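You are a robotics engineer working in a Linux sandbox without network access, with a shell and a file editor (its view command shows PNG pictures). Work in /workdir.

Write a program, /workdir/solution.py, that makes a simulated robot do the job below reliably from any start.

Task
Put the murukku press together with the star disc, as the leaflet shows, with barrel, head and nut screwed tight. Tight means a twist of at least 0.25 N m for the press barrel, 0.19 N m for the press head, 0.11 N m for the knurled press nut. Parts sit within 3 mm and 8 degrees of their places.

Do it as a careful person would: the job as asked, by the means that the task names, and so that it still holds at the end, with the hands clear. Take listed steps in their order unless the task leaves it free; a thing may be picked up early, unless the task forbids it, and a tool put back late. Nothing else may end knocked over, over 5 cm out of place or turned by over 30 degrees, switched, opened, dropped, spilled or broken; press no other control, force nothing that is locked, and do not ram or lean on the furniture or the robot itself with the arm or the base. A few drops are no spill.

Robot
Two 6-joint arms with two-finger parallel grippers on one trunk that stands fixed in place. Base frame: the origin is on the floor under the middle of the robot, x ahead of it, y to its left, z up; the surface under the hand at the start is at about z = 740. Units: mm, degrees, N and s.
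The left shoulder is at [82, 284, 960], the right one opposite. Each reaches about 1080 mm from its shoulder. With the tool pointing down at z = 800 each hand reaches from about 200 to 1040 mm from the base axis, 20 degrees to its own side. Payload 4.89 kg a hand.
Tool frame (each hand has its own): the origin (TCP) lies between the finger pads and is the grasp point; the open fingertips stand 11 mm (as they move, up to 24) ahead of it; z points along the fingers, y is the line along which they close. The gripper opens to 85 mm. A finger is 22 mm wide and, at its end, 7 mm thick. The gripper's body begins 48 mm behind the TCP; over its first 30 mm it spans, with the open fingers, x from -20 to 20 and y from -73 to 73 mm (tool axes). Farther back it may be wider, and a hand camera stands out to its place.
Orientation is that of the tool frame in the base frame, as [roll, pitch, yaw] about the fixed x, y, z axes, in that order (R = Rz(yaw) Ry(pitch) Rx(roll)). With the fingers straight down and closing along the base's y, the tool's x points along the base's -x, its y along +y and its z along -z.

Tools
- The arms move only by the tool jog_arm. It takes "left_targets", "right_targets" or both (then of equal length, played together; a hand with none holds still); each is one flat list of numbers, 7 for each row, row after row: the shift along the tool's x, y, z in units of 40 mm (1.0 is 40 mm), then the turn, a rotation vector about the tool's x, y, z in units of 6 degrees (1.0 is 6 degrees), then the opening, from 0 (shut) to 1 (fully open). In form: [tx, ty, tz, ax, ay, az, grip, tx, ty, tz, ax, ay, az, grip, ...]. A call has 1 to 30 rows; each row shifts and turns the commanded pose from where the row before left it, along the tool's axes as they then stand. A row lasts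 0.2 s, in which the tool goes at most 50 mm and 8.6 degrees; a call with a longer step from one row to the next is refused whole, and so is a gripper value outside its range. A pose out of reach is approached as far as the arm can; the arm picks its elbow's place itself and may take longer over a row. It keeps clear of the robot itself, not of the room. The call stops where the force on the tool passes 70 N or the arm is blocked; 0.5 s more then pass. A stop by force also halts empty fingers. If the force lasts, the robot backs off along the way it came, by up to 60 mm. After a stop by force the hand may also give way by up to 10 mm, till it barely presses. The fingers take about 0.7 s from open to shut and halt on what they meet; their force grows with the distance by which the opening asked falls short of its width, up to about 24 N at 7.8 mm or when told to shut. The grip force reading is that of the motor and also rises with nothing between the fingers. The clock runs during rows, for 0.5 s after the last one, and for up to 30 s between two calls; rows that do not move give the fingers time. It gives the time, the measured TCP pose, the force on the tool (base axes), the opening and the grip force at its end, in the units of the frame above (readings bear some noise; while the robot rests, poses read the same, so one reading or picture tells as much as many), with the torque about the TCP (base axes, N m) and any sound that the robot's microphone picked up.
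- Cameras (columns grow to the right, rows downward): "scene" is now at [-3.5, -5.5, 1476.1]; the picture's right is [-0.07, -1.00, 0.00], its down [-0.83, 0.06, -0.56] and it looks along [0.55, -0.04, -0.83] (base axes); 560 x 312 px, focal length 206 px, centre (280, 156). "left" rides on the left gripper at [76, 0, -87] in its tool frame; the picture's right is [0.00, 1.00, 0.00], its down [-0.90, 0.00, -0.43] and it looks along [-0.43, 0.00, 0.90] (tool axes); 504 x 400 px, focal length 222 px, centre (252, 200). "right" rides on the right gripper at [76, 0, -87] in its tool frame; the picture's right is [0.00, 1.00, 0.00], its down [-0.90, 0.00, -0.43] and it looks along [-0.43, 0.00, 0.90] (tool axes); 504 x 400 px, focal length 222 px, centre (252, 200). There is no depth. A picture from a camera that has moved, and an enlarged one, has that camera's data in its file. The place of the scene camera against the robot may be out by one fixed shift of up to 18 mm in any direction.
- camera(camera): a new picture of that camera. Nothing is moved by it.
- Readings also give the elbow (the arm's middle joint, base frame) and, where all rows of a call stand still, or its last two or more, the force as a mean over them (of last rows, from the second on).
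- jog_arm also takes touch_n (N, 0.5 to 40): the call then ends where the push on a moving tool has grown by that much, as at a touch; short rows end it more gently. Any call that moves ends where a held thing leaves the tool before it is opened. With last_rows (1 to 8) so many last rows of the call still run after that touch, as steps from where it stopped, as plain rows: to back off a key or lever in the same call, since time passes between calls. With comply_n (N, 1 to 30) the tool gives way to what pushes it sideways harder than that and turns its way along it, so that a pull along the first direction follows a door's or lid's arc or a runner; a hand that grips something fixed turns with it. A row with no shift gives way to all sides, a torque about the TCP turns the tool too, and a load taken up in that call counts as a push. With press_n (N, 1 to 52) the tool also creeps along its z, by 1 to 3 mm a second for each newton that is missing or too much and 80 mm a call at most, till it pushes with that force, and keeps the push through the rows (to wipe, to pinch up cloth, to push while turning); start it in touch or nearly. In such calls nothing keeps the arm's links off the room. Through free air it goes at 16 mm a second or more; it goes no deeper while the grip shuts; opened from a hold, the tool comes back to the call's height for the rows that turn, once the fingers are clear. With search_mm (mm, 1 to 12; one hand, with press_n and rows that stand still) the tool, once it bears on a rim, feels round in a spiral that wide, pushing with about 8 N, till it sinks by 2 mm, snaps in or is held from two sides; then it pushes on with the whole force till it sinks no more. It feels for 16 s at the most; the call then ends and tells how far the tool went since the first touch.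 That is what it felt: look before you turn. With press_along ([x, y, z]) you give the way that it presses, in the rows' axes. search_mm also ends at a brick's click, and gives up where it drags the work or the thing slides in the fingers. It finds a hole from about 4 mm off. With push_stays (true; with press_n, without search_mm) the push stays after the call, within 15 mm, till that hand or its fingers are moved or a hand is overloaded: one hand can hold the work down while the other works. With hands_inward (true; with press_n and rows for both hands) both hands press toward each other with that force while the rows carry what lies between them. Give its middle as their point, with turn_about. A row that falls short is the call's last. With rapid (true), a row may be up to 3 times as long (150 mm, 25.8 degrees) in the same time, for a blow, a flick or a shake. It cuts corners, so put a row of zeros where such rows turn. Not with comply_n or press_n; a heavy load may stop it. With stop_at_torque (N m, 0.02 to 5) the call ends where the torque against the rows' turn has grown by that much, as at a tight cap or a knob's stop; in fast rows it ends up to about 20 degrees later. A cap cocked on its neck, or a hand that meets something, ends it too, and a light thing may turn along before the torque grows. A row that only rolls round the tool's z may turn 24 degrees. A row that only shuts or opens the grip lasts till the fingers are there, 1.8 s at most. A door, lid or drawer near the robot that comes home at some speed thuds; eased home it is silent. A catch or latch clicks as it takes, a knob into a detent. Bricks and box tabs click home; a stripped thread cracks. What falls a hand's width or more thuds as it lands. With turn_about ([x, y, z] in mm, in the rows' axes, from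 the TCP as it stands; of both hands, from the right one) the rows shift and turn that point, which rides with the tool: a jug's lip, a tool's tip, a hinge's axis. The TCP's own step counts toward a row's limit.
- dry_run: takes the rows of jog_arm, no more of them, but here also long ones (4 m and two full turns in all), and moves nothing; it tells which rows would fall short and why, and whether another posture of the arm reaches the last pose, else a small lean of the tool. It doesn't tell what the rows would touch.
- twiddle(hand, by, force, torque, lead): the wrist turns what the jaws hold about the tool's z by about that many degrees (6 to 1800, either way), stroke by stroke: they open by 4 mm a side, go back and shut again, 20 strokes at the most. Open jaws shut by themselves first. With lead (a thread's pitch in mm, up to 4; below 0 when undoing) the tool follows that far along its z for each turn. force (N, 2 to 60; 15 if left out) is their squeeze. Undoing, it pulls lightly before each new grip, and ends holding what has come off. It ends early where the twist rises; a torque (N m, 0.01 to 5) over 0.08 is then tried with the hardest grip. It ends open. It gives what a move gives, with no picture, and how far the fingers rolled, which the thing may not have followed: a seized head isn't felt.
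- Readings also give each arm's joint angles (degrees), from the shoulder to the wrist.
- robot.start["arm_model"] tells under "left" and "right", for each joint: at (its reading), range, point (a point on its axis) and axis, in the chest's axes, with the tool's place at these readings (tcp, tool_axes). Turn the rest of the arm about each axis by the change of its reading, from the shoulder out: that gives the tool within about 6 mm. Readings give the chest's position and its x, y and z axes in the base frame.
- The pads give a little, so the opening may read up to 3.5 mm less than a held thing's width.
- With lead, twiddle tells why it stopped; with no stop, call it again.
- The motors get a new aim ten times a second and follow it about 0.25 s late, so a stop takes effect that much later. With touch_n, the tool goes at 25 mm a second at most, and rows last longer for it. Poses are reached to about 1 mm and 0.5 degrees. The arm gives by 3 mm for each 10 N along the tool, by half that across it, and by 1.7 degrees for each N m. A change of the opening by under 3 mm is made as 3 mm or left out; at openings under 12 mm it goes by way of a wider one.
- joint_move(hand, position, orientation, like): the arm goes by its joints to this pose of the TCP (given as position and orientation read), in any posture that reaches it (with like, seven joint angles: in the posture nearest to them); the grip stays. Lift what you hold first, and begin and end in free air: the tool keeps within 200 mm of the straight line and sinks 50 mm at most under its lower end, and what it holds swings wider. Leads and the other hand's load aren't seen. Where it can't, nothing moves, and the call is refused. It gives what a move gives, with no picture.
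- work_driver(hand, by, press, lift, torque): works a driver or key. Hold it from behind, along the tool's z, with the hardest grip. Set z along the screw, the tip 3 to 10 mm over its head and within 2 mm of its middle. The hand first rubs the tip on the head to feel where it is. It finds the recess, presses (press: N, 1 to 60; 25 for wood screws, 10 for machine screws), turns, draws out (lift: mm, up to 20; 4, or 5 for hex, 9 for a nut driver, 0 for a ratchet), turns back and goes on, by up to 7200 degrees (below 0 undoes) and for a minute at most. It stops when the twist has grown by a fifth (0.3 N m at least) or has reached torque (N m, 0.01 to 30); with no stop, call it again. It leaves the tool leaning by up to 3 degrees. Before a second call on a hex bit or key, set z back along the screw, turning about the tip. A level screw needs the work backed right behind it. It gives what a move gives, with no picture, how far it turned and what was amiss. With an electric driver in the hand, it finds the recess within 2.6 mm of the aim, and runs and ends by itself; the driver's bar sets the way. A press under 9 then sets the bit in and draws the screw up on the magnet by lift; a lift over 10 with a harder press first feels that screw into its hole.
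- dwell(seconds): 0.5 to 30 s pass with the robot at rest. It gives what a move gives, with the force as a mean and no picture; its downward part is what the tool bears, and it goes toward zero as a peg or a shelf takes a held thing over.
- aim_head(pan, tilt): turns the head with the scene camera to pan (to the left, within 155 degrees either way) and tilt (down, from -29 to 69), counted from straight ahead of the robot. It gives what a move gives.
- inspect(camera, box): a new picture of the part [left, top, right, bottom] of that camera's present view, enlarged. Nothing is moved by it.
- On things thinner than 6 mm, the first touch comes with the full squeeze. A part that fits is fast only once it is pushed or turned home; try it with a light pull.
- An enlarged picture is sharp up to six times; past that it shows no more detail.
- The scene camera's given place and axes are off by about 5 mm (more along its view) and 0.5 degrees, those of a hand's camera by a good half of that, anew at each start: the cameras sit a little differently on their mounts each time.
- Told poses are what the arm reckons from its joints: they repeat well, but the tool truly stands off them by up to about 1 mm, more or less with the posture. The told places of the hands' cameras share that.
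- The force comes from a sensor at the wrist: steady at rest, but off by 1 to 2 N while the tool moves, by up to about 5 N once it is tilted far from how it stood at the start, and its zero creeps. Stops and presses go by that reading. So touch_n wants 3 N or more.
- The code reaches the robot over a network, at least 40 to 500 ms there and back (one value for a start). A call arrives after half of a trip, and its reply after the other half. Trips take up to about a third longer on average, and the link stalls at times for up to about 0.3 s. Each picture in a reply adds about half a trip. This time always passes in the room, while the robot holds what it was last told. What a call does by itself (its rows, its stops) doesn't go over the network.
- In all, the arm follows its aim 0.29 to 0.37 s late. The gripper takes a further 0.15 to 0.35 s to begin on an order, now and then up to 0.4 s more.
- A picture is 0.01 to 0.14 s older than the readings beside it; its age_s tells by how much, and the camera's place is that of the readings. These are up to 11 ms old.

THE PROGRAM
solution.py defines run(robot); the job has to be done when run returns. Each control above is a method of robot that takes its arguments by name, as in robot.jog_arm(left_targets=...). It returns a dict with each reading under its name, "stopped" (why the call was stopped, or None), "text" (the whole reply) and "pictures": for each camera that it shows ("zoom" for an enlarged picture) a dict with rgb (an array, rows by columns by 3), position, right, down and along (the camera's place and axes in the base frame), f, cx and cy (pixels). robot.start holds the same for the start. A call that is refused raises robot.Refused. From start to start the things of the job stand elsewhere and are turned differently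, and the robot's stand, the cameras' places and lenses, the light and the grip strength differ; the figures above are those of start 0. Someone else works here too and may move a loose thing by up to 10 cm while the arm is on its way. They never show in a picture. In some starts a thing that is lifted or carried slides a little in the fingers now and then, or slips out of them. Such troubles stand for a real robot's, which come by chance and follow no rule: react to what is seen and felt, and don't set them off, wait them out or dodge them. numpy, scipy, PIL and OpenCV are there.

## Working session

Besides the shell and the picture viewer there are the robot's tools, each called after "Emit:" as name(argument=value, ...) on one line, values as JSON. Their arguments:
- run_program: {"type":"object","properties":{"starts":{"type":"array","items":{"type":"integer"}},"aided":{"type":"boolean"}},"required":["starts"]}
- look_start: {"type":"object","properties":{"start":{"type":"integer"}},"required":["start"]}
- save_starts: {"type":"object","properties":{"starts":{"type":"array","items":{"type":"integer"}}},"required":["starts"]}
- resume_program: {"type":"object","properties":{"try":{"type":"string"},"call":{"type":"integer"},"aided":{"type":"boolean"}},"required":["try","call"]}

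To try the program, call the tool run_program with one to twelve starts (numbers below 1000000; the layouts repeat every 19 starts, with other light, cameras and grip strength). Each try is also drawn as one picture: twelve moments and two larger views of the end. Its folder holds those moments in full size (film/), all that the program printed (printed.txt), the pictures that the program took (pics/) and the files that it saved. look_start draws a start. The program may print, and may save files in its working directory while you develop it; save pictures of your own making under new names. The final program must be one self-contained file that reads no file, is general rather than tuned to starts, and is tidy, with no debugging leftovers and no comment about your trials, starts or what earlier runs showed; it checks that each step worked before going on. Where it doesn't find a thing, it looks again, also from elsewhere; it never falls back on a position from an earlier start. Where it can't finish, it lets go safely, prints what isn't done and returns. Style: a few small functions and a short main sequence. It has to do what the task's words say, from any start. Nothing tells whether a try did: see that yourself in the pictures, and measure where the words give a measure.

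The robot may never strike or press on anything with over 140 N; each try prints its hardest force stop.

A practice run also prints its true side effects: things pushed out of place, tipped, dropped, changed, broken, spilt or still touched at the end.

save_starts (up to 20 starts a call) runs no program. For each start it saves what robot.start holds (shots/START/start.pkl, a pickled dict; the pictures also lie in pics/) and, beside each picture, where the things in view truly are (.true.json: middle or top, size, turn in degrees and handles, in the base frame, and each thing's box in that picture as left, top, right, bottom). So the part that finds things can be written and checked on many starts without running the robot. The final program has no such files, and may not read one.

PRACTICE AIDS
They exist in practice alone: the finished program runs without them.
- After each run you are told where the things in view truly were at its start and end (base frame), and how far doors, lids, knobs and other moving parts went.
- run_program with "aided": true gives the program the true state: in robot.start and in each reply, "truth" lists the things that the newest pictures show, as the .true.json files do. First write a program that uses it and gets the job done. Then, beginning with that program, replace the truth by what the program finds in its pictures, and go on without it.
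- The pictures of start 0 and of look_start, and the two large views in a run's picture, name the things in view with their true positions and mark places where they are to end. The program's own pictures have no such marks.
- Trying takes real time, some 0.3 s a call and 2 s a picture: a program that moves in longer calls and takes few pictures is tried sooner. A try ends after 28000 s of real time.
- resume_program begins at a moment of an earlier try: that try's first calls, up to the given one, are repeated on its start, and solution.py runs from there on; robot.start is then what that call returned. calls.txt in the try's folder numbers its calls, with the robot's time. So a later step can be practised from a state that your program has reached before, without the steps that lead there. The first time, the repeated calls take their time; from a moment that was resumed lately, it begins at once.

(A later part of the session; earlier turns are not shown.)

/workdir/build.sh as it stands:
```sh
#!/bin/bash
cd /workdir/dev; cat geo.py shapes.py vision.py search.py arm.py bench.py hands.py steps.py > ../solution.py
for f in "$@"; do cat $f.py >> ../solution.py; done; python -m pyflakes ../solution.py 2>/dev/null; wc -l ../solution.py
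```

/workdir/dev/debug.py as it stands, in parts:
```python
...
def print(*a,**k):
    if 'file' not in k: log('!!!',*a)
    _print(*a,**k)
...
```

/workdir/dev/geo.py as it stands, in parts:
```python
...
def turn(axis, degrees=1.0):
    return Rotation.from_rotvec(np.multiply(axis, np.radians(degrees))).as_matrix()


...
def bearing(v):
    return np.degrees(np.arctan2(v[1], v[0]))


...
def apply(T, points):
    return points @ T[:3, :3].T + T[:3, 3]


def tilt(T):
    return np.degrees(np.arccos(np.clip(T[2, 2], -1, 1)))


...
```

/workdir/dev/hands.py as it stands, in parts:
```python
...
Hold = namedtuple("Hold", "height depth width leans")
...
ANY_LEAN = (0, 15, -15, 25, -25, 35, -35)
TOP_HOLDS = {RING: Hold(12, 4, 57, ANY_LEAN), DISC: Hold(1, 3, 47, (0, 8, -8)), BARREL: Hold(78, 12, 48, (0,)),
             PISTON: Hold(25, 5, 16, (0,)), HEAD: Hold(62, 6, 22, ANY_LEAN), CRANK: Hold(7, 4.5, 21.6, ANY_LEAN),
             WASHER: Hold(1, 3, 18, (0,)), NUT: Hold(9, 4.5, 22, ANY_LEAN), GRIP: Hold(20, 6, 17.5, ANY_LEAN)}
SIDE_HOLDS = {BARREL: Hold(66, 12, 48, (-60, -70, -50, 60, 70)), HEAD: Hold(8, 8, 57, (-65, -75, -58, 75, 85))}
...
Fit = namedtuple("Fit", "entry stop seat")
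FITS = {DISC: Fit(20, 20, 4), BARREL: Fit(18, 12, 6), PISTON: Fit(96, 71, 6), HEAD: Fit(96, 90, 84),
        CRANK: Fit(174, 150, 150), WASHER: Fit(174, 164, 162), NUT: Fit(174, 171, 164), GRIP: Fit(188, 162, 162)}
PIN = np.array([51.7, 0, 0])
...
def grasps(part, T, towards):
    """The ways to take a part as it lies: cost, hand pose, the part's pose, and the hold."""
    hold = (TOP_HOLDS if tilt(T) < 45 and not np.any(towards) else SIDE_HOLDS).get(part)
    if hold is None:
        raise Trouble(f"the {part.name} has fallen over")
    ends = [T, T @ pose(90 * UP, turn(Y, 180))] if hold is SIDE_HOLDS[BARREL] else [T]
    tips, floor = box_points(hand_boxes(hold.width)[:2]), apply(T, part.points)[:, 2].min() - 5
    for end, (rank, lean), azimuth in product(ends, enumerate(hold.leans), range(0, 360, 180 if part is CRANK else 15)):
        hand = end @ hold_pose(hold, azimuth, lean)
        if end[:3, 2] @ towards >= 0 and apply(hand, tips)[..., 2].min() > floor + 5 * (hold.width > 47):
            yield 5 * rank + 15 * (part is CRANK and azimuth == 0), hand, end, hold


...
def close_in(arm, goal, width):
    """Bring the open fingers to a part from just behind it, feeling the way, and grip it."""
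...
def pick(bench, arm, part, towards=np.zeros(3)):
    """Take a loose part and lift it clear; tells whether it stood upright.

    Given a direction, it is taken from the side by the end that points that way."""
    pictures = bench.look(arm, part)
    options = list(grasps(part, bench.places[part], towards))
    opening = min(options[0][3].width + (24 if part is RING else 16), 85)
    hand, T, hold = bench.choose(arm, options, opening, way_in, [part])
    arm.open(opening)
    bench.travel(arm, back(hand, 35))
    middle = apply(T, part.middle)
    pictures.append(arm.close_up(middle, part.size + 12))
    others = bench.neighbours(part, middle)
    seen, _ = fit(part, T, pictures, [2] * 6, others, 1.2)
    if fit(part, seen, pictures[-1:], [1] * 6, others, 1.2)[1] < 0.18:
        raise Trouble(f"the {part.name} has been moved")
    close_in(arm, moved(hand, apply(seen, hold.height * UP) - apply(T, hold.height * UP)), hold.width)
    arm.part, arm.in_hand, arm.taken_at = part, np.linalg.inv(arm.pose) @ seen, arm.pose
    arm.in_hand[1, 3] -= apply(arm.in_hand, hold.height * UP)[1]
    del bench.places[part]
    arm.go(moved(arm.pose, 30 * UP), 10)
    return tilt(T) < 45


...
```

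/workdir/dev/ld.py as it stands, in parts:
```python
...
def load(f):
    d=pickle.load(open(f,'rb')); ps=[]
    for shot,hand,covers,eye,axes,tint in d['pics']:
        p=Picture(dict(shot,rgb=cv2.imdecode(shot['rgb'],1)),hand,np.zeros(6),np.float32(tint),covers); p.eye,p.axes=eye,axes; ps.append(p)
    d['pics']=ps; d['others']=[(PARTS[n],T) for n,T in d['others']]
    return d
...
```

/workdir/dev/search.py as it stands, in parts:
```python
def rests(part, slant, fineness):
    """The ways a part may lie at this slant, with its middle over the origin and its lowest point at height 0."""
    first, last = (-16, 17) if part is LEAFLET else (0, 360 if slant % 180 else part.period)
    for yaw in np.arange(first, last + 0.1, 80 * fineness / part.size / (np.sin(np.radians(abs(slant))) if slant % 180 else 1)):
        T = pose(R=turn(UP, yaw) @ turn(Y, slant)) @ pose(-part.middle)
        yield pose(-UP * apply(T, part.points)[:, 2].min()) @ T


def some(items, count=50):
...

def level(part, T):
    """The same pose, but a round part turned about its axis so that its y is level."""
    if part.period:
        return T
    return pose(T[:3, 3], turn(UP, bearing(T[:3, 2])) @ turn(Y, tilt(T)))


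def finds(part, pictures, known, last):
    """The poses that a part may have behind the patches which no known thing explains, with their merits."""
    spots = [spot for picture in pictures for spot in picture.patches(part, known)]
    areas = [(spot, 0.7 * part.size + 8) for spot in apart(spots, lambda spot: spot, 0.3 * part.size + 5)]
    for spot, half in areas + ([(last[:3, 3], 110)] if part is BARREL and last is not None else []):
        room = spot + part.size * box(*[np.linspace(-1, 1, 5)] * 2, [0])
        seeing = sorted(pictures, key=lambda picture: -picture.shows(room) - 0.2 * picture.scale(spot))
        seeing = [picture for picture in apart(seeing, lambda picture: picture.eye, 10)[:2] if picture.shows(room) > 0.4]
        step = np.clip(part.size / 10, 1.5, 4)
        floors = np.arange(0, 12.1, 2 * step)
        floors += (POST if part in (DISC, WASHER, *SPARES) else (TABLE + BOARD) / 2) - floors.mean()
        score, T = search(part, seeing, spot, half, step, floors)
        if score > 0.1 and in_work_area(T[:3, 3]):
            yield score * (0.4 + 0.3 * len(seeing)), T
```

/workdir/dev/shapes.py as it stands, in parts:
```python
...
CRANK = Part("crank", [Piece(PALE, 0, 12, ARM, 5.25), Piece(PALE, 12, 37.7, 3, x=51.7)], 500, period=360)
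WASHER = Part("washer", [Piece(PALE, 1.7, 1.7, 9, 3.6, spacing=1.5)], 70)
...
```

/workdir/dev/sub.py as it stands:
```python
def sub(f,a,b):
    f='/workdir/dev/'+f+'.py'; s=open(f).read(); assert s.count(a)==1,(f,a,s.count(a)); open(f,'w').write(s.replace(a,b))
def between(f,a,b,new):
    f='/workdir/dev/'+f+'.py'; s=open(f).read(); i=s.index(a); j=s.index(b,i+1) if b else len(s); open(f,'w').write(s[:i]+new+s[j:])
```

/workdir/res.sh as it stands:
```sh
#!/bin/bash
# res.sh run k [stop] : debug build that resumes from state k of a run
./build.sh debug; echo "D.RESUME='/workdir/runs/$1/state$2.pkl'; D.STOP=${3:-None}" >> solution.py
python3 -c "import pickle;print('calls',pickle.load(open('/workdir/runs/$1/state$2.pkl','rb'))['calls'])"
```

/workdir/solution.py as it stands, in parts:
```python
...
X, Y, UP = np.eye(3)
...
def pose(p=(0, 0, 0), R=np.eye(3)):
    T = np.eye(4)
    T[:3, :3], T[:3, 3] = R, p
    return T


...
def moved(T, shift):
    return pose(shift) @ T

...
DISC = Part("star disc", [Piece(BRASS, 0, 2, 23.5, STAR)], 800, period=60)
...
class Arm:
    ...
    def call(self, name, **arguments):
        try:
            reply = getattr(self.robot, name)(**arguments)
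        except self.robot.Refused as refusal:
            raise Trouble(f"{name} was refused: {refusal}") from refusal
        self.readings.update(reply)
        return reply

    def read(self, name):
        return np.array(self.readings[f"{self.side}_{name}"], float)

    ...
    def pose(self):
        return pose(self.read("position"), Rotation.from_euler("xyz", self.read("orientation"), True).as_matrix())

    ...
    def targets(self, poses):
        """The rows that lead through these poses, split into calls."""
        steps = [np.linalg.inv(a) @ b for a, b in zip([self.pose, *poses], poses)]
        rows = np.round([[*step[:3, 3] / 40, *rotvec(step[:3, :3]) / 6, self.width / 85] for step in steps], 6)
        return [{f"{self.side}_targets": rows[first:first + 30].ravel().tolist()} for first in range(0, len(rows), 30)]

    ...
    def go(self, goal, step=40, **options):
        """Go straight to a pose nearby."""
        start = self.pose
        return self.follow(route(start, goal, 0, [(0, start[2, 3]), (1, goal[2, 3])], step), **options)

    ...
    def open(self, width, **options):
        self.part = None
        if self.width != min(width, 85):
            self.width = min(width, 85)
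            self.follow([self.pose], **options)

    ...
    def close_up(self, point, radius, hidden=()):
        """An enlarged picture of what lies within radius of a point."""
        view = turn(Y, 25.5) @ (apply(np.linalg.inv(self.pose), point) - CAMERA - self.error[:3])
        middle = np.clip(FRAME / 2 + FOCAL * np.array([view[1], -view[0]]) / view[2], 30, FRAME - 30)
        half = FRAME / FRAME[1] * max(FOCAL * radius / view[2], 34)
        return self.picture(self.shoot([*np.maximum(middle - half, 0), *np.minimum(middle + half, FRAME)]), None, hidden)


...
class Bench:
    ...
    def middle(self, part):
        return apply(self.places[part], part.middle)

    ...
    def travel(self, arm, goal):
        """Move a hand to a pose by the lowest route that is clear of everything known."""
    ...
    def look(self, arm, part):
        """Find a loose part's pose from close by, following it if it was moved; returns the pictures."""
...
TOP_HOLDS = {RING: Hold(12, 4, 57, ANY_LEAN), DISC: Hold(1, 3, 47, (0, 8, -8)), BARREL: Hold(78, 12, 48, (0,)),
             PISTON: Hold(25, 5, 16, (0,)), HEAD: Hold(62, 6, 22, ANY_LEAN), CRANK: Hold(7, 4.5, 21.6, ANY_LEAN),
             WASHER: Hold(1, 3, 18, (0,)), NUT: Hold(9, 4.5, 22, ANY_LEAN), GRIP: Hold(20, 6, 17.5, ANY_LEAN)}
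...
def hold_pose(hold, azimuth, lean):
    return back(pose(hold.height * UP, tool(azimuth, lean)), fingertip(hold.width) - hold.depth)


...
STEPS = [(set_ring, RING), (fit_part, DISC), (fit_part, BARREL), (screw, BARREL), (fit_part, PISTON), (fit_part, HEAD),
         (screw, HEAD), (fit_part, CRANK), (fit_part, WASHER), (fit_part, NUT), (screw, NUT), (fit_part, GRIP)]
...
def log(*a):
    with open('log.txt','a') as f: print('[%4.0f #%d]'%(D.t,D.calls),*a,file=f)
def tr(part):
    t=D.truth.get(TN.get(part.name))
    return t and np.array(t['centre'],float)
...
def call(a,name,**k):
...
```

```bash
cd /workdir && cat > dev/x2.py <<'EOF'
def fit_part(bench, part):
    arm = bench.arms[0]
    def raw(poses, **o):
        for t in arm.targets(poses): r = arm.call('jog_arm', **t, **o)
    for w, extra, lean in (46.5,0,0), (45.5,0,0), (44,0,0), (45.5,2,0), (0,4,0), (0,0,20):
        pictures = bench.look(arm, part)
        T = pose(bench.middle(part) - UP)
        hand = T @ hold_pose(TOP_HOLDS[part], 180, lean) @ pose(X*(-11 if lean else 0))
        arm.open(53)
        bench.travel(arm, moved(hand, 20*UP))
        arm.go(moved(hand, 9*UP), 3, touch_n=4)
        s = arm.go(moved(hand, -8*UP), 1, touch_n=3)
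        if extra: arm.go(moved(arm.pose, -extra*UP), 1)
        log('touch', arm.read('position'), arm.read('contact_force'), arm.read('opening'))
        arm.width = w
        raw([arm.pose]*3)
        log('closed', w, arm.read('position'), arm.read('contact_force'), arm.read('opening'), arm.read('grip_force'))
        raw([moved(arm.pose, k*3*UP) for k in range(1,8)])
        arm.close_up(arm.pose[:3,3]-20*UP, 50)
        log(w, extra, lean, 'lifted', tr(DISC), arm.read('opening'), arm.read('position'), arm.read('grip_force'))
        raw([moved(arm.pose, -k*2*UP) for k in range(1,11)], touch_n=3)
        arm.width = 60
        raw([arm.pose])
        raw([moved(arm.pose, k*10*UP) for k in range(1,5)])
STEPS[1]=(fit_part,DISC)
EOF
./res.sh 034_start22 1 1; cat dev/x2.py >> solution.py; grep -n -B6 -A3 "slipped" runs/034_start22/log.txt | cut -c1-250 | head -40
```

```text
1309 ../solution.py
calls 83
31-[ 139 #103]      grip l [343.8 185.3 777.4] op 45.6 f 27.0 F [-0.5  0.5 -0.7]
32-[ 140 #104]   insert left star disc
33-[ 140 #106]    choose [475.4 -64.4 779.7] az -180 lean -0
34-[ 142 #107]      jog l insert [419.1  43.7 825.5] F [-0.6  0.  -0.5] Tz 0.01 op 24.3 q7 38 STOP row 7 (left hand): the held thing left the tool; the comman 
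35-[ 142 #107] !!! fit_part (star disc): the left arm was stopped: stopped in row 7 (left hand): the held thing left the tool; the commanded pose is now the measured one
36-[ 142 #107]   set_down left
37:[ 145 #108] !!! fit_part (star disc): the star disc slipped out of the fingers
38-[ 146 #109]      let go l [343.6 185.5 807.3] op 16.0
39-[ 154 #117]    search12 find_press press 0.65 [473.7 -63.9 749. ] 
40-[ 154 #117]   survey
```

Emit:
resume_program(try="034_start22", call=117, aided=true)

```text
start 22: the program ran to its end; ended at 303 s after 125 calls; force stops 0; side effects: none; picture: runs/037_start22/film.png
truly, at the start (base frame, mm): press ring middle [479.0, -92.0, 749.0], turned 150.0 degrees; star disc middle [345.0, 185.0, 758.0], turned 90.0 degrees; press piston middle [428.0, 32.0, 760.0], turned 134.0 degrees; press crank middle [373.0, -491.0, 759.0], turned 27.0 degrees; press washer middle [435.0, 135.0, 757.0], turned 90.0 degrees; crank grip middle [436.0, -480.0, 754.0], turned 106.0 degrees; press barrel middle [522.0, 244.0, 772.0], turned 136.0 degrees; press head middle [243.0, 66.0, 761.0], turned 99.0 degrees; towel middle [698.0, -264.0, 763.0], its own corners [[757.0, -281.0, 741.0], [728.0, -358.0, 741.0], [728.0, -348.0, 750.0], [732.0, -147.0, 741.0]], 23% lying open; murukku press leaflet middle [731.0, 146.0, 873.0], turned -98.0 degrees; press disc board middle [430.0, 185.0, 748.0], turned -90.0 degrees; sieve disc middle [345.0, 95.0, 758.0], turned 90.0 degrees; ribbon disc middle [345.0, 275.0, 758.0], turned 90.0 degrees; press crank board middle [409.0, -368.0, 744.0], turned -95.0 degrees
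truly, at the end (base frame, mm): press ring middle [475.0, -64.0, 749.0], turned 135.0 degrees; star disc middle [396.0, 98.0, 749.0], turned 84.0 degrees; press piston middle [429.0, 31.0, 760.0], turned 134.0 degrees; press crank middle [373.0, -491.0, 759.0], turned 27.0 degrees; press washer middle [435.0, 135.0, 757.0], turned 90.0 degrees; crank grip middle [436.0, -480.0, 754.0], turned 106.0 degrees; press barrel middle [522.0, 244.0, 772.0], turned 136.0 degrees; press head middle [243.0, 67.0, 761.0], turned 98.0 degrees; knurled press nut middle [468.0, -353.0, 757.0], turned -82.0 degrees; press crank board middle [409.0, -368.0, 744.0], turned -95.0 degrees; press disc board middle [430.0, 185.0, 748.0], turned -90.0 degrees; ribbon disc middle [345.0, 275.0, 758.0], turned 90.0 degrees; sieve disc middle [345.0, 95.0, 758.0], turned 90.0 degrees; towel middle [698.0, -264.0, 763.0], its own corners [[757.0, -281.0, 741.0], [728.0, -358.0, 741.0], [728.0, -348.0, 750.0], [732.0, -147.0, 741.0]], 23% lying open; murukku press leaflet middle [731.0, 146.0, 873.0], turned -98.0 degrees
Not done: fit_part (barrel), screw (barrel), fit_part (piston), fit_part (head), screw (head), fit_part (crank), fit_part (washer), fit_part (nut), screw (nut), fit_part (grip)
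```

```bash
cd /workdir && grep -v "update\|search" runs/037_start22/log.txt | cut -c1-200 | head -50
```

```text
[   0 #83] STEP 1 fit_part star disc cpu 0
[ 172 #103]      jog l fit_part 3 [394.5  92.2 768.6] F [-0.6 -0.2  0.2] Tz 0.01 op 52.8 q7 28 STOP row 11 (left hand): the force on the tool changed by as muc 
[ 172 #103] touch [394.5  92.2 768.6] [-0.6 -0.2  0.2] 52.8
[ 174 #104] closed 46.5 [394.7  92.3 769.4] [-0.4  0.6  3. ] 47.1 1.2
[ 176 #106] 46.5 0 0 lifted [396.  92. 749.] 46.7 [395.1  92.2 789.7] 0.2
[ 194 #122]      jog l fit_part 3 [395.5  91.7 768.4] F [-0.3 -0.2  0.1] Tz 0.02 op 53.2 q7 28 STOP row 11 (left hand): the force on the tool changed by as muc 
[ 194 #122] touch [395.5  91.7 768.4] [-0.3 -0.2  0.1] 53.2
[ 196 #123]      jog l attempt [396.3  91.3 771.2] F [-0.4  0.2  1. ] Tz 0.00 op 46.4 q7 28 STOP row 3 (left hand): the held thing left the tool; the comman 
[ 196 #123] closed 45.5 [396.3  91.3 771.2] [-0.4  0.2  1. ] 46.4 0.2
[ 198 #125] 45.5 0 0 lifted [396.  92. 749.] 46.4 [395.8  91.7 791.5] 0.0
[ 218 #141]      jog l fit_part 3 [395.   93.1 768.2] F [-0.5  0.3  0. ] Tz 0.02 op 53.2 q7 28 STOP row 14 (left hand): the force on the tool changed by as muc 
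[ 218 #141] touch [395.   93.1 768.2] [-0.5  0.3  0. ] 53.2
[ 220 #142] closed 44 [395.4  92.4 771.4] [-1.4  0.4  8.2] 44.8 1.1
[ 222 #144] 44 0 0 lifted [396.  92. 749.] 44.1 [395.4  92.7 789. ] 0.0
[ 225 #145]      jog l attempt 3 [395.3  92.5 771.9] F [-0.5  0.2  0.2] Tz 0.02 op 44.1 q7 28 STOP row 10 (left hand): the force on the tool changed by as muc 
[ 241 #160]      jog l fit_part 3 [396.4  92.3 768.3] F [-0.6  0.3  0.1] Tz 0.03 op 53.2 q7 28 STOP row 11 (left hand): the force on the tool changed by as muc 
[ 242 #161] touch [396.4  92.2 768.2] [-1.5  1.1  5.2] 53.2
[ 244 #162] closed 45.5 [396.8  91.3 771.1] [-2.1 -0.1 13.3] 44.8 3.5
[ 246 #164] 45.5 2 0 lifted [396.  92. 749.] 46.7 [396.4  92.4 787.5] 0.1
[ 249 #165]      jog l attempt 3 [396.8  92.2 772.3] F [-0.7  1.8  7.6] Tz 0.00 op 40.3 q7 28 STOP row 10 (left hand): the force on the tool changed by as muc 
[ 265 #180]      jog l fit_part 3 [396.2  91.9 768.2] F [-0.5  0.1  0.2] Tz 0.02 op 53.2 q7 27 STOP row 13 (left hand): the force on the tool changed by as muc 
[ 267 #181] touch [396.2  91.5 767.9] [-3.4  0.9 10.1] 54.0
[ 273 #182] closed 0 [397.2  91.  774.1] [-3.1  2.3 25.8] 2.7 6.4
[ 274 #183]      jog l attempt [395.4  91.4 779.7] F [-0.5 -0.3  0.1] Tz 0.01 op 0.0 q7 28 STOP row 6 (left hand): the held thing left the tool; the comman 
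[ 274 #184] 0 4 0 lifted [396.  91. 749.] 0.0 [395.4  91.4 779.7] 22.2
[ 276 #185]      jog l attempt 3 [396.1  91.1 774.1] F [ 0.7 -0.3  0.5] Tz 0.01 op 0.0 q7 28 STOP row 5 (left hand): the force on the tool changed by as much 
[ 278 #186]    MOVED star disc [396.0, 91.0, 749.0] -> [396.0, 98.0, 749.0] tilt 0
[ 289 #199]      jog l fit_part 4 [412.2  98.9 778.4] F [-0.7 -0.6  0.9] Tz 0.04 op 53.2 q7 21 STOP row 4 (left hand): the force on the tool changed by as much 
[ 291 #200]      jog l fit_part 3 [412.2  98.9 778.4] F [-0.6  0.2  0.6] Tz 0.05 op 53.2 q7 21 STOP row 3 (left hand): the force on the tool changed by as much 
[ 291 #200] touch [412.2  98.9 778.4] [-0.6  0.2  0.6] 53.2
[ 293 #201] closed 0 [412.2  98.9 778.4] [-0.6  0.4  0.5] 0.0 20.5
[ 295 #203] 0 0 20 lifted [396.  98. 749.] 0.0 [411.9  98.7 799.1] 20.9
[ 301 #206]   truth ri [0.  0.  0.1] t0
[ 301 #206] STEP 99 withdraw ring cpu 9
[ 303 #208]   truth ri [0.  0.  0.1] t0
[ 303 #208] !!! Not done: fit_part (barrel), screw (barrel), fit_part (piston), fit_part (head), screw (head), fit_part (crank), fit_part (washer), fit_part (nut), screw (nut), fit_part (grip)
```

```bash
cd /workdir
ls runs/037_start22/pics | head -20; ls runs/037_start22/dbg | head; cat dev/fake.py
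```

```text
138_zoom.json
138_zoom.png
142_zoom.json
142_zoom.png
143_zoom.json
143_zoom.png
145_zoom.json
145_zoom.png
146_zoom.json
146_zoom.png
151_zoom.json
151_zoom.png
152_zoom.json
152_zoom.png
154_zoom.json
154_zoom.png
155_zoom.json
155_zoom.png
163_zoom.json
163_zoom.png
001_look_stardisc.jpg
001_look_stardisc.pkl
002_look_stardisc.jpg
002_look_stardisc.pkl
003_look_stardisc.jpg
003_look_stardisc.pkl
004_look_stardisc.jpg
004_look_stardisc.pkl
005_look_stardisc.jpg
005_look_stardisc.pkl
import pickle,sys,time,traceback
exec(open('/workdir/solution.py').read().split('# DEBUG')[0])
np.set_printoptions(precision=0,suppress=True,linewidth=200)
LAY=pickle.load(open('/workdir/dev/layouts.pkl','rb'))
NAMES={'press ring':RING,'star disc':DISC,'press barrel':BARREL,'press piston':PISTON,'press head':HEAD,'press crank':CRANK,'press washer':WASHER,'knurled press nut':NUT,'crank grip':GRIP,'ribbon disc':SPARES[0],'sieve disc':SPARES[1]}
def truth(k,rng=None):
    d=LAY[k]; s=np.array(d['star disc']['centre']); out={}
    for n,p in NAMES.items():
        t=d.get(n) or dict(centre=np.array(LAY[0][n]['centre'])-LAY[0]['star disc']['centre']+s,yaw=0,tilt=0)
        out[p]=pose(t['centre'],turn(UP,t['yaw'])@turn(Y,t['tilt']))@pose(-p.middle)
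    t=d.get('murukku press leaflet') or dict(centre=s+[390,-80,115],yaw=-90)
    c=np.array(t['centre'])+turn(UP,t['yaw']+90)@[-96.5+80,0,0]; out[LEAFLET]=pose(c,turn(UP,t['yaw']+90)@turn(Y,-59))
    if rng is not None:
        for p in (HEAD,BARREL,PISTON,CRANK,NUT,GRIP,RING):
            for _ in range(50):
                m=apply(out[p],p.middle); T=pose(m+[*rng.uniform(-70,70,2),0],turn(UP,rng.uniform(-90,90)))@pose(-m)@out[p]
                c=apply(T,p.cloud); o=np.vstack([apply(U,q.cloud) for q,U in out.items() if q is not p])
                if c[:,0].min()>s[0]-140 and np.linalg.norm(c[::3,None,:2]-o[None,::2,:2],axis=2).min()>15: out[p]=T; break
    return out
class Fake:
    class Refused(Exception): pass
    def __init__(s,k):
        s.start=pickle.load(open(f'/workdir/shots/{k}/start.pkl','rb')); s.t=0; s.calls=0; s.pics=0; s.want=0; s.notes=[]
    def dry_run(s,**k): s.calls+=1; return {'text':''}
    def jog_arm(s,left_targets=None,right_targets=None,**o):
        a=B.arms[left_targets is None]; rows=np.reshape(left_targets or right_targets,(-1,7)); T=a.pose; q=a.read('joint angles'); s.calls+=1; s.t+=.2*len(rows)+1
        for i,r in enumerate(rows):
            pure=not r[:5].any()
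            if np.linalg.norm(r[:3])*40>50 or np.linalg.norm(r[3:6])*6>(24 if pure else 8.6): raise s.Refused(str(r))
            T=T@pose(r[:3]*40,turn(r[3:6]*6))
            if pure: q[6]+=a.sense*r[5]*6
            elif i%5==4 or i==len(rows)-1:
                k=a.solve(T)
                if k is None: s.notes.append(f'{a.side[0]} unreachable {T[:3,3]}')
                else: q=k
            if abs(q[6])>175: s.notes.append('q7 limit')
            if a.side=='right' and T[1,3]<TR[DISC][1,3]-615 and T[2,3]>860: s.notes.append(f'sill {T[:3,3]}')
        w=rows[-1,6]*85
        return {a.side+'_position':T[:3,3],a.side+'_orientation':Rotation.from_matrix(T[:3,:3]).as_euler('xyz',True),a.side+'_joint angles':q,a.side+'_opening':w or s.want,'stopped':'torque' if 'stop_at_torque' in o else None}
class Pic: pass
def shoot(a,w): R.pics+=1; R.t+=.7
Arm.shoot=shoot; Arm.picture=lambda *a:Pic(); table_tint=lambda s:1
g0=Arm.grip
def grip(a,w): R.want=w; g0(a,w)
Arm.grip=grip; Arm.twist=lambda a,p:.5*(a.width==0)
n0=insert
def insert(b,a,p):
    h,Q=n0(b,a,p)
    if p is BARREL: R.flips=getattr(R,'flips',0)+1; h=6 if R.flips==1 else 12
    return h,Q
fit=lambda part,T,*a,**k:(T,1); merit=lambda *a:1; calibrate=lambda p,T,ps:(np.zeros(6),T)
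search=lambda part,*a:(1,pose(B.site) if part.name=='press' else B.places.get(part,TR[part]))
def update(b,views,least):
    if not least: b.places.update({p:T for p,T in TR.items() if p not in b.fitted})
Bench.update=update
i0=Bench.__init__
def init(b,r):
    global B; i0(b,r); B=b
Bench.__init__=init
c0=Bench.choose
def choose(b,arm,options,width,also=lambda T:[T],skip=()):
    r=c0(b,arm,options,width,also,skip); T=r[0]
    if skip or arm.part:
        gap=min(gaps(b.obstacles(arm,skip),hand_boxes(width),U).min() for U in also(T)); who=(arm.part or skip[0]).name[:2]
        lean=np.degrees(np.arccos(-T[2,2]*.99999))
        if gap<10 or V: R.notes.append(f'{who}{"+" if arm.part else "-"} gap{gap:.0f} az{bearing(T[:3,0]):.0f} lean{lean*np.sign(T[2,0]):.0f} q7 {arm.solve(T)[6]:.0f}')
    return r
Bench.choose=choose
V='v' in sys.argv
for k in eval(sys.argv[1]):
    R=Fake(k%19); TR=truth(k%19,np.random.default_rng(k) if k>18 else None); t0=time.time(); OUT=[]; print=lambda m:OUT.append(m)
    if "t" in sys.argv: Trouble.__init__=lambda s,m:traceback.print_stack(limit=5) or Exception.__init__(s,m)
    run(R); del print; print(k,OUT[0],len(OUT),'t=%.0f calls=%d pics=%d cpu=%.0f'%(R.t,R.calls,R.pics,time.time()-t0),'; '.join(R.notes[:24 if V else 6]),flush=True)
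```

View /workdir/runs/037_start22/pics/142_zoom.png

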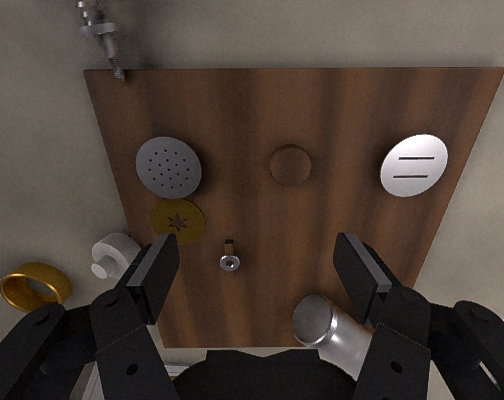

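```bash
cd /workdir && python3 - <<'EOF'
import pickle
L=pickle.load(open('dev/layouts.pkl','rb'))
for k in range(19):
    d=L[k]; s=d['star disc']['centre']
    print(k,s, {n[-6:]:[round(a-b) for a,b in zip(d[n]['centre'][:2],s)]+[d[n]['centre'][2],d[n]['yaw']] for n in ('press washer','press disc board','press crank board') if n in d}, d['press disc board'].get('size'), d['press crank board'].get('size') if 'press crank board' in d else None)
EOF
```

```text
0 [395.0, 285.0, 758.0] {'washer': [90, -50, 757.0, 90.0], ' board': [89, -584, 744.0, -93.0]} [280.0, 300.0, 17.0] [130.0, 300.0, 8.0]
1 [299.0, 239.0, 758.0] {' board': [113, -607, 744.0, -109.0]} [280.0, 300.0, 17.0] [130.0, 300.0, 8.0]
2 [590.0, 293.0, 758.0] {'washer': [89, -52, 757.0, 89.0], ' board': [83, -612, 744.0, -106.0]} [280.0, 300.0, 17.0] [130.0, 300.0, 8.0]
3 [345.0, 185.0, 758.0] {'washer': [90, -50, 757.0, 90.0], ' board': [64, -554, 744.0, -95.0]} [280.0, 300.0, 17.0] [130.0, 300.0, 8.0]
4 [374.0, 288.0, 758.0] {'washer': [94, -43, 757.0, 95.0], ' board': [85, -582, 744.0, -80.0]} [280.0, 300.0, 17.0] [130.0, 300.0, 8.0]
5 [477.0, 287.0, 758.0] {'washer': [92, -47, 757.0, 92.0], ' board': [97, -575, 744.0, -98.0]} [280.0, 300.0, 17.0] [130.0, 300.0, 8.0]
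6 [358.0, 232.0, 758.0] {'washer': [92, -46, 757.0, 92.0], ' board': [77, -516, 744.0, -75.0]} [280.0, 300.0, 17.0] [130.0, 300.0, 8.0]
7 [345.0, 235.0, 758.0] {' board': [101, -560, 744.0, -93.0]} [280.0, 300.0, 17.0] [130.0, 300.0, 8.0]
8 [362.0, 282.0, 758.0] {'washer': [92, -46, 757.0, 93.0], ' board': [101, -603, 744.0, -108.0]} [280.0, 300.0, 17.0] [130.0, 300.0, 8.0]
9 [327.0, 142.0, 758.0] {' board': [106, -534, 744.0, -85.0]} [280.0, 300.0, 17.0] [130.0, 300.0, 8.0]
10 [395.0, 285.0, 758.0] {'washer': [90, -50, 757.0, 90.0], ' board': [62, -578, 744.0, -70.0]} [280.0, 300.0, 17.0] [130.0, 300.0, 8.0]
11 [433.0, 285.0, 758.0] {'washer': [91, -48, 757.0, 92.0], ' board': [99, -592, 744.0, -95.0]} [280.0, 300.0, 17.0] [130.0, 300.0, 8.0]
12 [385.0, 242.0, 758.0] {' board': [83, -533, 744.0, -91.0]} [280.0, 300.0, 17.0] [130.0, 300.0, 8.0]
13 [445.0, 185.0, 758.0] {'washer': [90, -50, 757.0, 90.0], ' board': [65, -549, 744.0, -92.0]} [280.0, 300.0, 17.0] [130.0, 300.0, 8.0]
14 [595.0, 285.0, 758.0] {'washer': [90, -50, 757.0, 90.0], ' board': [107, -532, 744.0, -105.0]} [280.0, 300.0, 17.0] [130.0, 300.0, 8.0]
15 [538.0, 237.0, 758.0] {'washer': [91, -48, 757.0, 91.0], ' board': [59, -560, 744.0, -101.0]} [280.0, 300.0, 17.0] [130.0, 300.0, 8.0]
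16 [345.0, 285.0, 758.0] {' board': [85, -574, 744.0, -98.0]} [280.0, 300.0, 17.0] [130.0, 300.0, 8.0]
17 [445.0, 235.0, 758.0] {'washer': [90, -50, 757.0, 90.0], ' board': [74, -517, 744.0, -94.0]} [280.0, 300.0, 17.0] [130.0, 300.0, 8.0]
18 [345.0, 285.0, 758.0] {'washer': [90, -50, 757.0, 90.0], ' board': [109, -614, 744.0, -93.0]} [280.0, 300.0, 17.0] [130.0, 300.0, 8.0]
```

```bash
cd /workdir && python3 - <<'EOF'
exec(open('dev/sub.py').read())
sub('hands','RING: Hold(12, 4, 57, ANY_LEAN), DISC: Hold(1, 3, 47, (0, 8, -8))','RING: Hold(12, 6, 57, ANY_LEAN), DISC: Hold(1, 7, 47, (0, 8, -8))')
sub('hands','WASHER: Hold(1, 3, 18, (0,))','WASHER: Hold(1, 6.5, 18, (0,))')
sub('hands','DISC: Fit(20, 20, 4)','DISC: Fit(24, 24, 4)')
sub('hands','WASHER: Fit(174, 164, 162)','WASHER: Fit(174, 167, 162)')
sub('hands','range(0, 360, 180 if part is CRANK else 15)):','range(0, 360, spacing)):')
sub('hands','    tips, floor = box_points','    spacing = 180 if part in (CRANK, WASHER) else 15  # the washer lies on a rail along x\n    tips, floor = box_points')
sub('hands','> floor + 5 * (hold.width > 47):','> floor:')
sub('hands','apply(T, part.points)[:, 2].min() - 5\n','apply(T, part.points)[:, 2].min()\n    floor -= 8 if part in (DISC, WASHER) else 5 * (hold.width < 47)\n')
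between('search','def level(part, T):','def finds','''def level(part, T):
    """The same pose, but upright if it nearly is, and a round part turned about its axis so that its y is level."""
    slant = tilt(T) * (tilt(T) > 5)
    if slant and part.period:
        return T
    yaw = bearing(T[:3, 2]) if slant else bearing(T[:3, 0]) * bool(part.period)
    return pose(apply(T, part.middle), turn(UP, yaw) @ turn(Y, slant)) @ pose(-part.middle)


''')
sub('hands','    close_in(arm, moved(hand, apply(seen, hold.height * UP)','    close_in(arm, moved(hand, apply(seen, hold.height * UP)')
EOF
sed -i 's/    def dry_run(s,\*\*k)/    def dwell(s,**k): return {}\n    def dry_run(s,**k)/' dev/fake.py
./build.sh; timeout 550 python3 dev/fake.py "range(0,19,3)" 2>&1 | cut -c1-250
```

```text
1213 ../solution.py
0 Done. 1 t=946 calls=524 pics=192 cpu=20 l unreachable [521. -58. 803.]
3 Done. 1 t=952 calls=528 pics=192 cpu=19 l unreachable [ 471. -158.  806.]; l unreachable [ 471. -158.  803.]
6 Done. 1 t=958 calls=526 pics=192 cpu=21 l unreachable [ 484. -111.  806.]; l unreachable [ 484. -111.  803.]
9 Done. 1 t=947 calls=533 pics=192 cpu=21 l unreachable [ 453. -201.  806.]; l unreachable [ 453. -201.  803.]
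12 Done. 1 t=902 calls=501 pics=187 cpu=16 l unreachable [ 511. -101.  806.]; l unreachable [ 511. -101.  803.]
15 Done. 1 t=942 calls=525 pics=192 cpu=20 l unreachable [ 664. -106.  803.]
18 Done. 1 t=944 calls=523 pics=192 cpu=20 l unreachable [471. -58. 806.]; l unreachable [471. -58. 803.]
```

```bash
cd /workdir && ./build.sh debug; du -sh runs; df -h /workdir | tail -1
```

```text
1313 ../solution.py
745M	runs
/dev/vda        252G  2.2G   79G   3% /
```

Emit:
run_program(starts=[0,21,22,24,26], aided=true)

```text
start 0: the program ran to its end; ended at 517 s after 381 calls; force stops 0; side effects: none; picture: runs/038_start0/film.png
truly, at the start (base frame, mm): press ring middle [532.0, -63.0, 749.0], turned -107.0 degrees; star disc middle [395.0, 285.0, 758.0], turned 90.0 degrees; press piston middle [522.0, 185.0, 763.0], turned -77.0 degrees; press crank middle [353.0, -382.0, 759.0], turned 23.0 degrees; press washer middle [485.0, 235.0, 757.0], turned 90.0 degrees; crank grip middle [309.0, -326.0, 754.0], turned -150.0 degrees; press barrel middle [604.0, 335.0, 772.0], turned -165.0 degrees; press head middle [485.0, 361.0, 765.0], turned -136.0 degrees; knurled press nut middle [595.0, -342.0, 757.0], turned 47.0 degrees; towel middle [748.0, -164.0, 763.0], its own corners [[807.0, -182.0, 741.0], [778.0, -259.0, 741.0], [778.0, -248.0, 750.0], [782.0, -48.0, 741.0]], 23% lying open; murukku press leaflet middle [789.0, 207.0, 873.0], turned -95.0 degrees; press disc board middle [480.0, 285.0, 748.0], turned -90.0 degrees; ribbon disc middle [395.0, 375.0, 758.0], turned 90.0 degrees; press crank board middle [484.0, -299.0, 744.0], turned -93.0 degrees; sieve disc middle [395.0, 195.0, 758.0], turned 90.0 degrees
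truly, at the end (base frame, mm): press ring middle [527.0, 36.0, 749.0], turned -135.0 degrees; star disc middle [528.0, 35.0, 745.0], turned 61.0 degrees; press piston middle [522.0, 185.0, 763.0], turned -77.0 degrees; press crank middle [353.0, -382.0, 759.0], turned 23.0 degrees; press washer middle [485.0, 235.0, 757.0], turned 90.0 degrees; crank grip middle [309.0, -326.0, 754.0], turned -150.0 degrees; press barrel middle [527.0, 36.0, 792.0], turned -63.0 degrees; press head middle [483.0, 362.0, 765.0], turned -153.0 degrees; knurled press nut middle [595.0, -342.0, 757.0], turned 47.0 degrees; press crank board middle [484.0, -299.0, 744.0], turned -93.0 degrees; press disc board middle [480.0, 285.0, 748.0], turned -90.0 degrees; ribbon disc middle [395.0, 375.0, 758.0], turned 90.0 degrees; sieve disc middle [395.0, 195.0, 758.0], turned 90.0 degrees; towel middle [748.0, -164.0, 763.0], its own corners [[807.0, -182.0, 741.0], [778.0, -259.0, 741.0], [778.0, -248.0, 750.0], [782.0, -48.0, 741.0]], 23% lying open; murukku press leaflet middle [789.0, 207.0, 873.0], turned -95.0 degrees
screw (barrel): the barrel does not come tight
screw (barrel): the press is nowhere to be seen
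screw (barrel): the press is nowhere to be seen
screw (barrel): the press is nowhere to be seen
screw (barrel): the press is nowhere to be seen
Not done: screw (barrel), fit_part (piston), fit_part (head), screw (head), fit_part (crank), fit_part (washer), fit_part (nut), screw (nut), fit_part (grip)

start 21: the program ran to its end; ended at 433 s after 335 calls; force stops 0; side effects: none; picture: runs/038_start21/film.png
truly, at the start (base frame, mm): press ring middle [678.0, 42.0, 749.0], turned -92.0 degrees; star disc middle [590.0, 293.0, 758.0], turned 89.0 degrees; press piston middle [832.0, 175.0, 761.0], turned 91.0 degrees; press crank middle [712.0, -311.0, 767.0], turned 124.0 degrees; press washer middle [679.0, 241.0, 757.0], turned 89.0 degrees; crank grip middle [529.0, -321.0, 762.0], turned -76.0 degrees; press barrel middle [769.0, 300.0, 772.0], turned -34.0 degrees; press head middle [687.0, 341.0, 765.0], turned -41.0 degrees; knurled press nut middle [625.0, -342.0, 757.0], turned 163.0 degrees; ribbon disc middle [593.0, 383.0, 758.0], turned 89.0 degrees; sieve disc middle [588.0, 203.0, 758.0], turned 89.0 degrees; press disc board middle [675.0, 291.0, 748.0], turned -91.0 degrees; press crank board middle [673.0, -319.0, 744.0], turned -106.0 degrees; towel middle [948.0, -164.0, 763.0], its own corners [[1007.0, -182.0, 741.0], [978.0, -259.0, 741.0], [978.0, -248.0, 750.0], [982.0, -48.0, 741.0]], 23% lying open
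truly, at the end (base frame, mm): press ring middle [722.0, 45.0, 749.0], turned -109.0 degrees; star disc middle [722.0, 45.0, 745.0], turned 74.0 degrees; press piston middle [832.0, 175.0, 761.0], turned 91.0 degrees; press crank middle [712.0, -311.0, 767.0], turned 124.0 degrees; press washer middle [679.0, 241.0, 757.0], turned 89.0 degrees; crank grip middle [529.0, -321.0, 762.0], turned -76.0 degrees; press barrel middle [722.0, 45.0, 791.0], turned 151.0 degrees; press head middle [686.0, 340.0, 765.0], turned -59.0 degrees; knurled press nut middle [625.0, -342.0, 757.0], turned 163.0 degrees; ribbon disc middle [593.0, 383.0, 758.0], turned 89.0 degrees; sieve disc middle [588.0, 203.0, 758.0], turned 89.0 degrees; press crank board middle [673.0, -319.0, 744.0], turned -106.0 degrees; press disc board middle [675.0, 291.0, 748.0], turned -91.0 degrees
fit_part (piston): the left hand has no room
fit_part (piston): the press is nowhere to be seen
fit_part (piston): the left hand has no room
fit_part (piston): the left hand has no room
fit_part (piston): the left hand has no room
Not done: fit_part (piston), fit_part (head), screw (head), fit_part (crank), fit_part (washer), fit_part (nut), screw (nut), fit_part (grip)

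start 22: the program ran to its end; ended at 1627 s after 1222 calls; force stops 0; side effects: none; picture: runs/038_start22/film.png
truly, at the start (base frame, mm): press ring middle [479.0, -92.0, 749.0], turned 150.0 degrees; star disc middle [345.0, 185.0, 758.0], turned 90.0 degrees; press piston middle [428.0, 32.0, 760.0], turned 134.0 degrees; press crank middle [373.0, -491.0, 759.0], turned 27.0 degrees; press washer middle [435.0, 135.0, 757.0], turned 90.0 degrees; crank grip middle [436.0, -480.0, 754.0], turned 106.0 degrees; press barrel middle [522.0, 244.0, 772.0], turned 136.0 degrees; press head middle [243.0, 66.0, 761.0], turned 99.0 degrees; towel middle [698.0, -264.0, 763.0], its own corners [[757.0, -281.0, 741.0], [728.0, -358.0, 741.0], [728.0, -348.0, 750.0], [732.0, -147.0, 741.0]], 23% lying open; murukku press leaflet middle [731.0, 146.0, 873.0], turned -98.0 degrees; press disc board middle [430.0, 185.0, 748.0], turned -90.0 degrees; sieve disc middle [345.0, 95.0, 758.0], turned 90.0 degrees; ribbon disc middle [345.0, 275.0, 758.0], turned 90.0 degrees; press crank board middle [409.0, -368.0, 744.0], turned -95.0 degrees
truly, at the end (base frame, mm): press ring middle [479.0, -71.0, 749.0], turned 28.0 degrees; star disc middle [479.0, -72.0, 745.0], turned -22.0 degrees; press piston middle [478.0, -71.0, 761.0], turned 159.0 degrees; press crank middle [484.0, -94.0, 909.0], turned -77.0 degrees; press washer middle [479.0, -70.0, 903.0], turned 19.0 degrees; crank grip middle [490.0, -121.0, 916.0], turned 108.0 degrees; press barrel middle [479.0, -71.0, 791.0], turned -57.0 degrees; press head middle [479.0, -71.0, 869.0], turned -1.0 degrees; knurled press nut middle [479.0, -71.0, 914.0], turned 171.0 degrees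; press crank board middle [409.0, -368.0, 744.0], turned -95.0 degrees; press disc board middle [430.0, 185.0, 748.0], turned -90.0 degrees; ribbon disc middle [345.0, 275.0, 758.0], turned 90.0 degrees; sieve disc middle [345.0, 95.0, 758.0], turned 90.0 degrees; murukku press leaflet middle [731.0, 146.0, 873.0], turned -98.0 degrees; towel middle [698.0, -264.0, 763.0], its own corners [[757.0, -281.0, 741.0], [728.0, -358.0, 741.0], [728.0, -348.0, 750.0], [732.0, -147.0, 741.0]], 23% lying open
set_ring (ring): the ring is not where it was put
screw (barrel): the barrel does not come tight
screw (barrel): the barrel does not come tight
fit_part (grip): the grip slipped out of the fingers
Done.

start 24: the program ran to its end; ended at 1023 s after 752 calls; force stops 0; side effects: none; picture: runs/038_start24/film.png
truly, at the start (base frame, mm): press ring middle [566.0, -28.0, 749.0], turned -78.0 degrees; star disc middle [477.0, 287.0, 758.0], turned 92.0 degrees; press piston middle [620.0, 226.0, 763.0], turned 92.0 degrees; press crank middle [568.0, -276.0, 767.0], turned -38.0 degrees; press washer middle [569.0, 240.0, 757.0], turned 92.0 degrees; crank grip middle [698.0, -296.0, 762.0], turned 166.0 degrees; press barrel middle [641.0, 296.0, 772.0], turned -77.0 degrees; press head middle [674.0, 373.0, 765.0], turned -65.0 degrees; knurled press nut middle [489.0, -333.0, 757.0], turned 35.0 degrees; sieve disc middle [480.0, 197.0, 758.0], turned 92.0 degrees; press disc board middle [562.0, 290.0, 748.0], turned -88.0 degrees; press crank board middle [574.0, -288.0, 744.0], turned -98.0 degrees; ribbon disc middle [474.0, 377.0, 758.0], turned 92.0 degrees; murukku press leaflet middle [854.0, 223.0, 873.0], turned -86.0 degrees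; towel middle [848.0, -164.0, 763.0], its own corners [[907.0, -182.0, 741.0], [878.0, -259.0, 741.0], [878.0, -248.0, 750.0], [882.0, -48.0, 741.0]], 23% lying open
truly, at the end (base frame, mm): press ring middle [604.0, 38.0, 749.0], turned -103.0 degrees; star disc middle [604.0, 37.0, 745.0], turned 65.0 degrees; press piston middle [604.0, 38.0, 761.0], turned 81.0 degrees; press crank middle [609.0, 15.0, 909.0], turned -80.0 degrees; press washer middle [604.0, 39.0, 903.0], turned 158.0 degrees; crank grip middle [614.0, -13.0, 916.0], turned 166.0 degrees; press barrel middle [604.0, 38.0, 791.0], turned 48.0 degrees; press head middle [604.0, 38.0, 869.0], turned 170.0 degrees; ribbon disc middle [474.0, 377.0, 758.0], turned 92.0 degrees; press crank board middle [574.0, -288.0, 744.0], turned -98.0 degrees; press disc board middle [562.0, 290.0, 748.0], turned -88.0 degrees; sieve disc middle [480.0, 197.0, 758.0], turned 92.0 degrees; murukku press leaflet middle [854.0, 223.0, 873.0], turned -86.0 degrees; towel middle [848.0, -164.0, 763.0], its own corners [[907.0, -182.0, 741.0], [878.0, -259.0, 741.0], [878.0, -248.0, 750.0], [882.0, -48.0, 741.0]], 23% lying open
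set_ring (ring): the ring has been moved
Done.

start 26: the program ran to its end; ended at 1614 s after 1077 calls; force stops 0; side effects: none; picture: runs/038_start26/film.png
truly, at the start (base frame, mm): press ring middle [485.0, -46.0, 749.0], turned 12.0 degrees; star disc middle [345.0, 235.0, 758.0], turned 90.0 degrees; press piston middle [452.0, 82.0, 760.0], turned 3.0 degrees; press crank middle [483.0, -454.0, 759.0], turned 16.0 degrees; press washer middle [435.0, 185.0, 757.0], turned 90.0 degrees; crank grip middle [410.0, -283.0, 762.0], turned 105.0 degrees; press barrel middle [563.0, 208.0, 772.0], turned -108.0 degrees; press head middle [476.0, 340.0, 765.0], turned 93.0 degrees; knurled press nut middle [342.0, -279.0, 757.0], turned -144.0 degrees; towel middle [698.0, -214.0, 763.0], its own corners [[757.0, -232.0, 741.0], [728.0, -309.0, 741.0], [728.0, -298.0, 750.0], [732.0, -98.0, 741.0]], 23% lying open; press disc board middle [430.0, 235.0, 748.0], turned -90.0 degrees; ribbon disc middle [345.0, 325.0, 758.0], turned 90.0 degrees; murukku press leaflet middle [754.0, 163.0, 873.0], turned -91.0 degrees; sieve disc middle [345.0, 145.0, 758.0], turned 90.0 degrees; press crank board middle [446.0, -325.0, 744.0], turned -93.0 degrees
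truly, at the end (base frame, mm): press ring middle [479.0, -16.0, 749.0], turned 142.0 degrees; star disc middle [479.0, -16.0, 745.0], turned -140.0 degrees; press piston middle [479.0, -16.0, 761.0], turned -119.0 degrees; press crank middle [485.0, -39.0, 909.0], turned -75.0 degrees; press washer middle [479.0, -15.0, 903.0], turned 11.0 degrees; crank grip middle [492.0, -65.0, 916.0], turned 106.0 degrees; press barrel middle [479.0, -16.0, 791.0], turned 64.0 degrees; press head middle [479.0, -16.0, 869.0], turned -85.0 degrees; knurled press nut middle [479.0, -16.0, 914.0], turned 123.0 degrees; press crank board middle [446.0, -325.0, 744.0], turned -93.0 degrees; press disc board middle [430.0, 235.0, 748.0], turned -90.0 degrees; ribbon disc middle [345.0, 325.0, 758.0], turned 90.0 degrees; sieve disc middle [345.0, 145.0, 758.0], turned 90.0 degrees; towel middle [698.0, -214.0, 763.0], its own corners [[757.0, -232.0, 741.0], [728.0, -309.0, 741.0], [728.0, -298.0, 750.0], [732.0, -98.0, 741.0]], 23% lying open; murukku press leaflet middle [754.0, 163.0, 873.0], turned -91.0 degrees
screw (barrel): the barrel does not come tight
screw (head): the head does not come tight
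Done.
```

```bash
cd /workdir
sed -n '/STEP 3/,$p' runs/038_start0/log.txt | cut -c1-230 | head -70
```

```text
[ 254 #203] STEP 3 screw barrel cpu 74
[ 254 #203]   run_in right barrel
[ 261 #207]    fit32 sight_press press sup 0.54 shift [-0.  -0.2 -0.1] turn 0.0 est-true [-0.2  0.8]
[ 269 #211]      grip r [526.7  35.7 833.2] op 47.2 f 23.6 F [ 0.7 -0.1  0.5]
[ 279 #212]      jog r roll 8 0.08 [527.9  35.8 831. ] F [1.5 1.1 5.6] Tz 0.05 op 47.2 q7 166  
[ 288 #216]      grip r [526.3  35.8 832.9] op 48.1 f 23.5 F [ 0.4 -0.9 -0.1]
[ 300 #217]      jog r roll 8 0.08 [526.6  35.8 829.9] F [1.  0.8 6.1] Tz 0.05 op 48.1 q7 165  
[ 309 #221]      grip r [526.4  35.7 832.9] op 48.1 f 23.9 F [ 0.1 -2.   0.8]
[ 310 #222]      jog r roll 8 0.08 [526.2  36.2 832.5] F [-0.7 -2.2  1.1] Tz 0.02 op 48.1 q7 -152 STOP row 3 (right hand): the torque grew by the amount asked; th 
[ 313 #224]      let go r [526.2  36.3 832.6] op 62.5
[ 315 #225]   steady left
[ 326 #230]    fit33 sight_press press sup 0.52 shift [1.6 0.3 0. ] turn 0.0 est-true [0.4 0.2]
[ 335 #233]      grip l [529.3  45.3 760.8] op 56.3 f 23.9 F [ 2.8  0.  -1.5]
[ 335 #233]   tighten right barrel
[ 340 #236]    fit34 sight_press press sup 0.53 shift [-1.1  1.3  0.2] turn 0.1 est-true [0.3 1.4]
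[ 347 #239]      twists 0.01 0.01 0.01 0.01
[ 347 #239]      grip r [527.5  38.1 846. ] op 48.1 f 23.5 F [ 0.  -1.6  0.9]
[ 376 #263]      twists 0.05 0.05 0.05 0.07 0.06 0.05 0.05 0.05 0.06 0.06 0.05 0.05 0.05 0.06 0.05 0.06 0.05 0.06 0.06 0.05 0.03 0.06 0.06
[ 383 #267]      grip r [527.4  37.7 847.1] op 48.1 f 24.0 F [ 1.  -0.6  0.3]
[ 411 #291]      twists 0.06 0.07 0.03 0.04 -0.01 0.06 0.05 0.02 0.01 0.07 0.06 0.04 0.07 0.06 0.03 0.06 0.06 0.04 0.05 0.05 0.05 0.02 0.06
[ 419 #295]      grip r [527.2  37.5 845.8] op 48.1 f 23.8 F [ 1.2 -0.4  0.4]
[ 447 #319]      twists 0.05 0.02 0.03 0.06 0.07 0.06 -0.02 0.06 0.06 0.07 0.04 0.05 0.06 0.06 0.04 0.07 0.07 0.06 0.06 0.06 0.01 0.06 0.05
[ 455 #323]      grip r [527.2  37.7 847. ] op 48.1 f 24.2 F [ 0.9 -0.2  0.1]
[ 483 #347]      twists 0.05 0.08 0.03 0.03 0.06 -0.01 0.06 0.06 0.06 0.06 0.06 0.07 0.04 0.07 0.07 0.06 0.05 0.06 0.06 0.07 0.05 0.08 0.03
[ 485 #348] !!! screw (barrel): the barrel does not come tight
[ 486 #349]      let go l [529.6  45.4 761. ] op 72.7
[ 489 #351]      let go r [527.1  37.6 846.7] op 64.4
[ 502 #361]    search35 find_press press 0.09 [527.9  36.6 787.2] 
[ 502 #361] !!! screw (barrel): the press is nowhere to be seen
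[ 506 #367]    search36 find_press press 0.09 [528.1  36.5 787.4] 
[ 506 #367] !!! screw (barrel): the press is nowhere to be seen
[ 510 #373]    search37 find_press press 0.09 [528.1  36.5 787.2] 
[ 510 #373] !!! screw (barrel): the press is nowhere to be seen
[ 514 #379]    search38 find_press press 0.09 [528.1  36.7 786.7] 
[ 514 #379] !!! screw (barrel): the press is nowhere to be seen
[ 514 #379]   truth st [ 1. -1.  4.] t0 ba [0. 0. 7.] t0
[ 514 #379] STEP 99 withdraw ring cpu 78
[ 517 #381]   truth st [ 1. -1.  4.] t0 ba [0. 0. 7.] t0
[ 517 #381] !!! Not done: screw (barrel), fit_part (piston), fit_part (head), screw (head), fit_part (crank), fit_part (washer), fit_part (nut), screw (nut), fit_part (grip)
```

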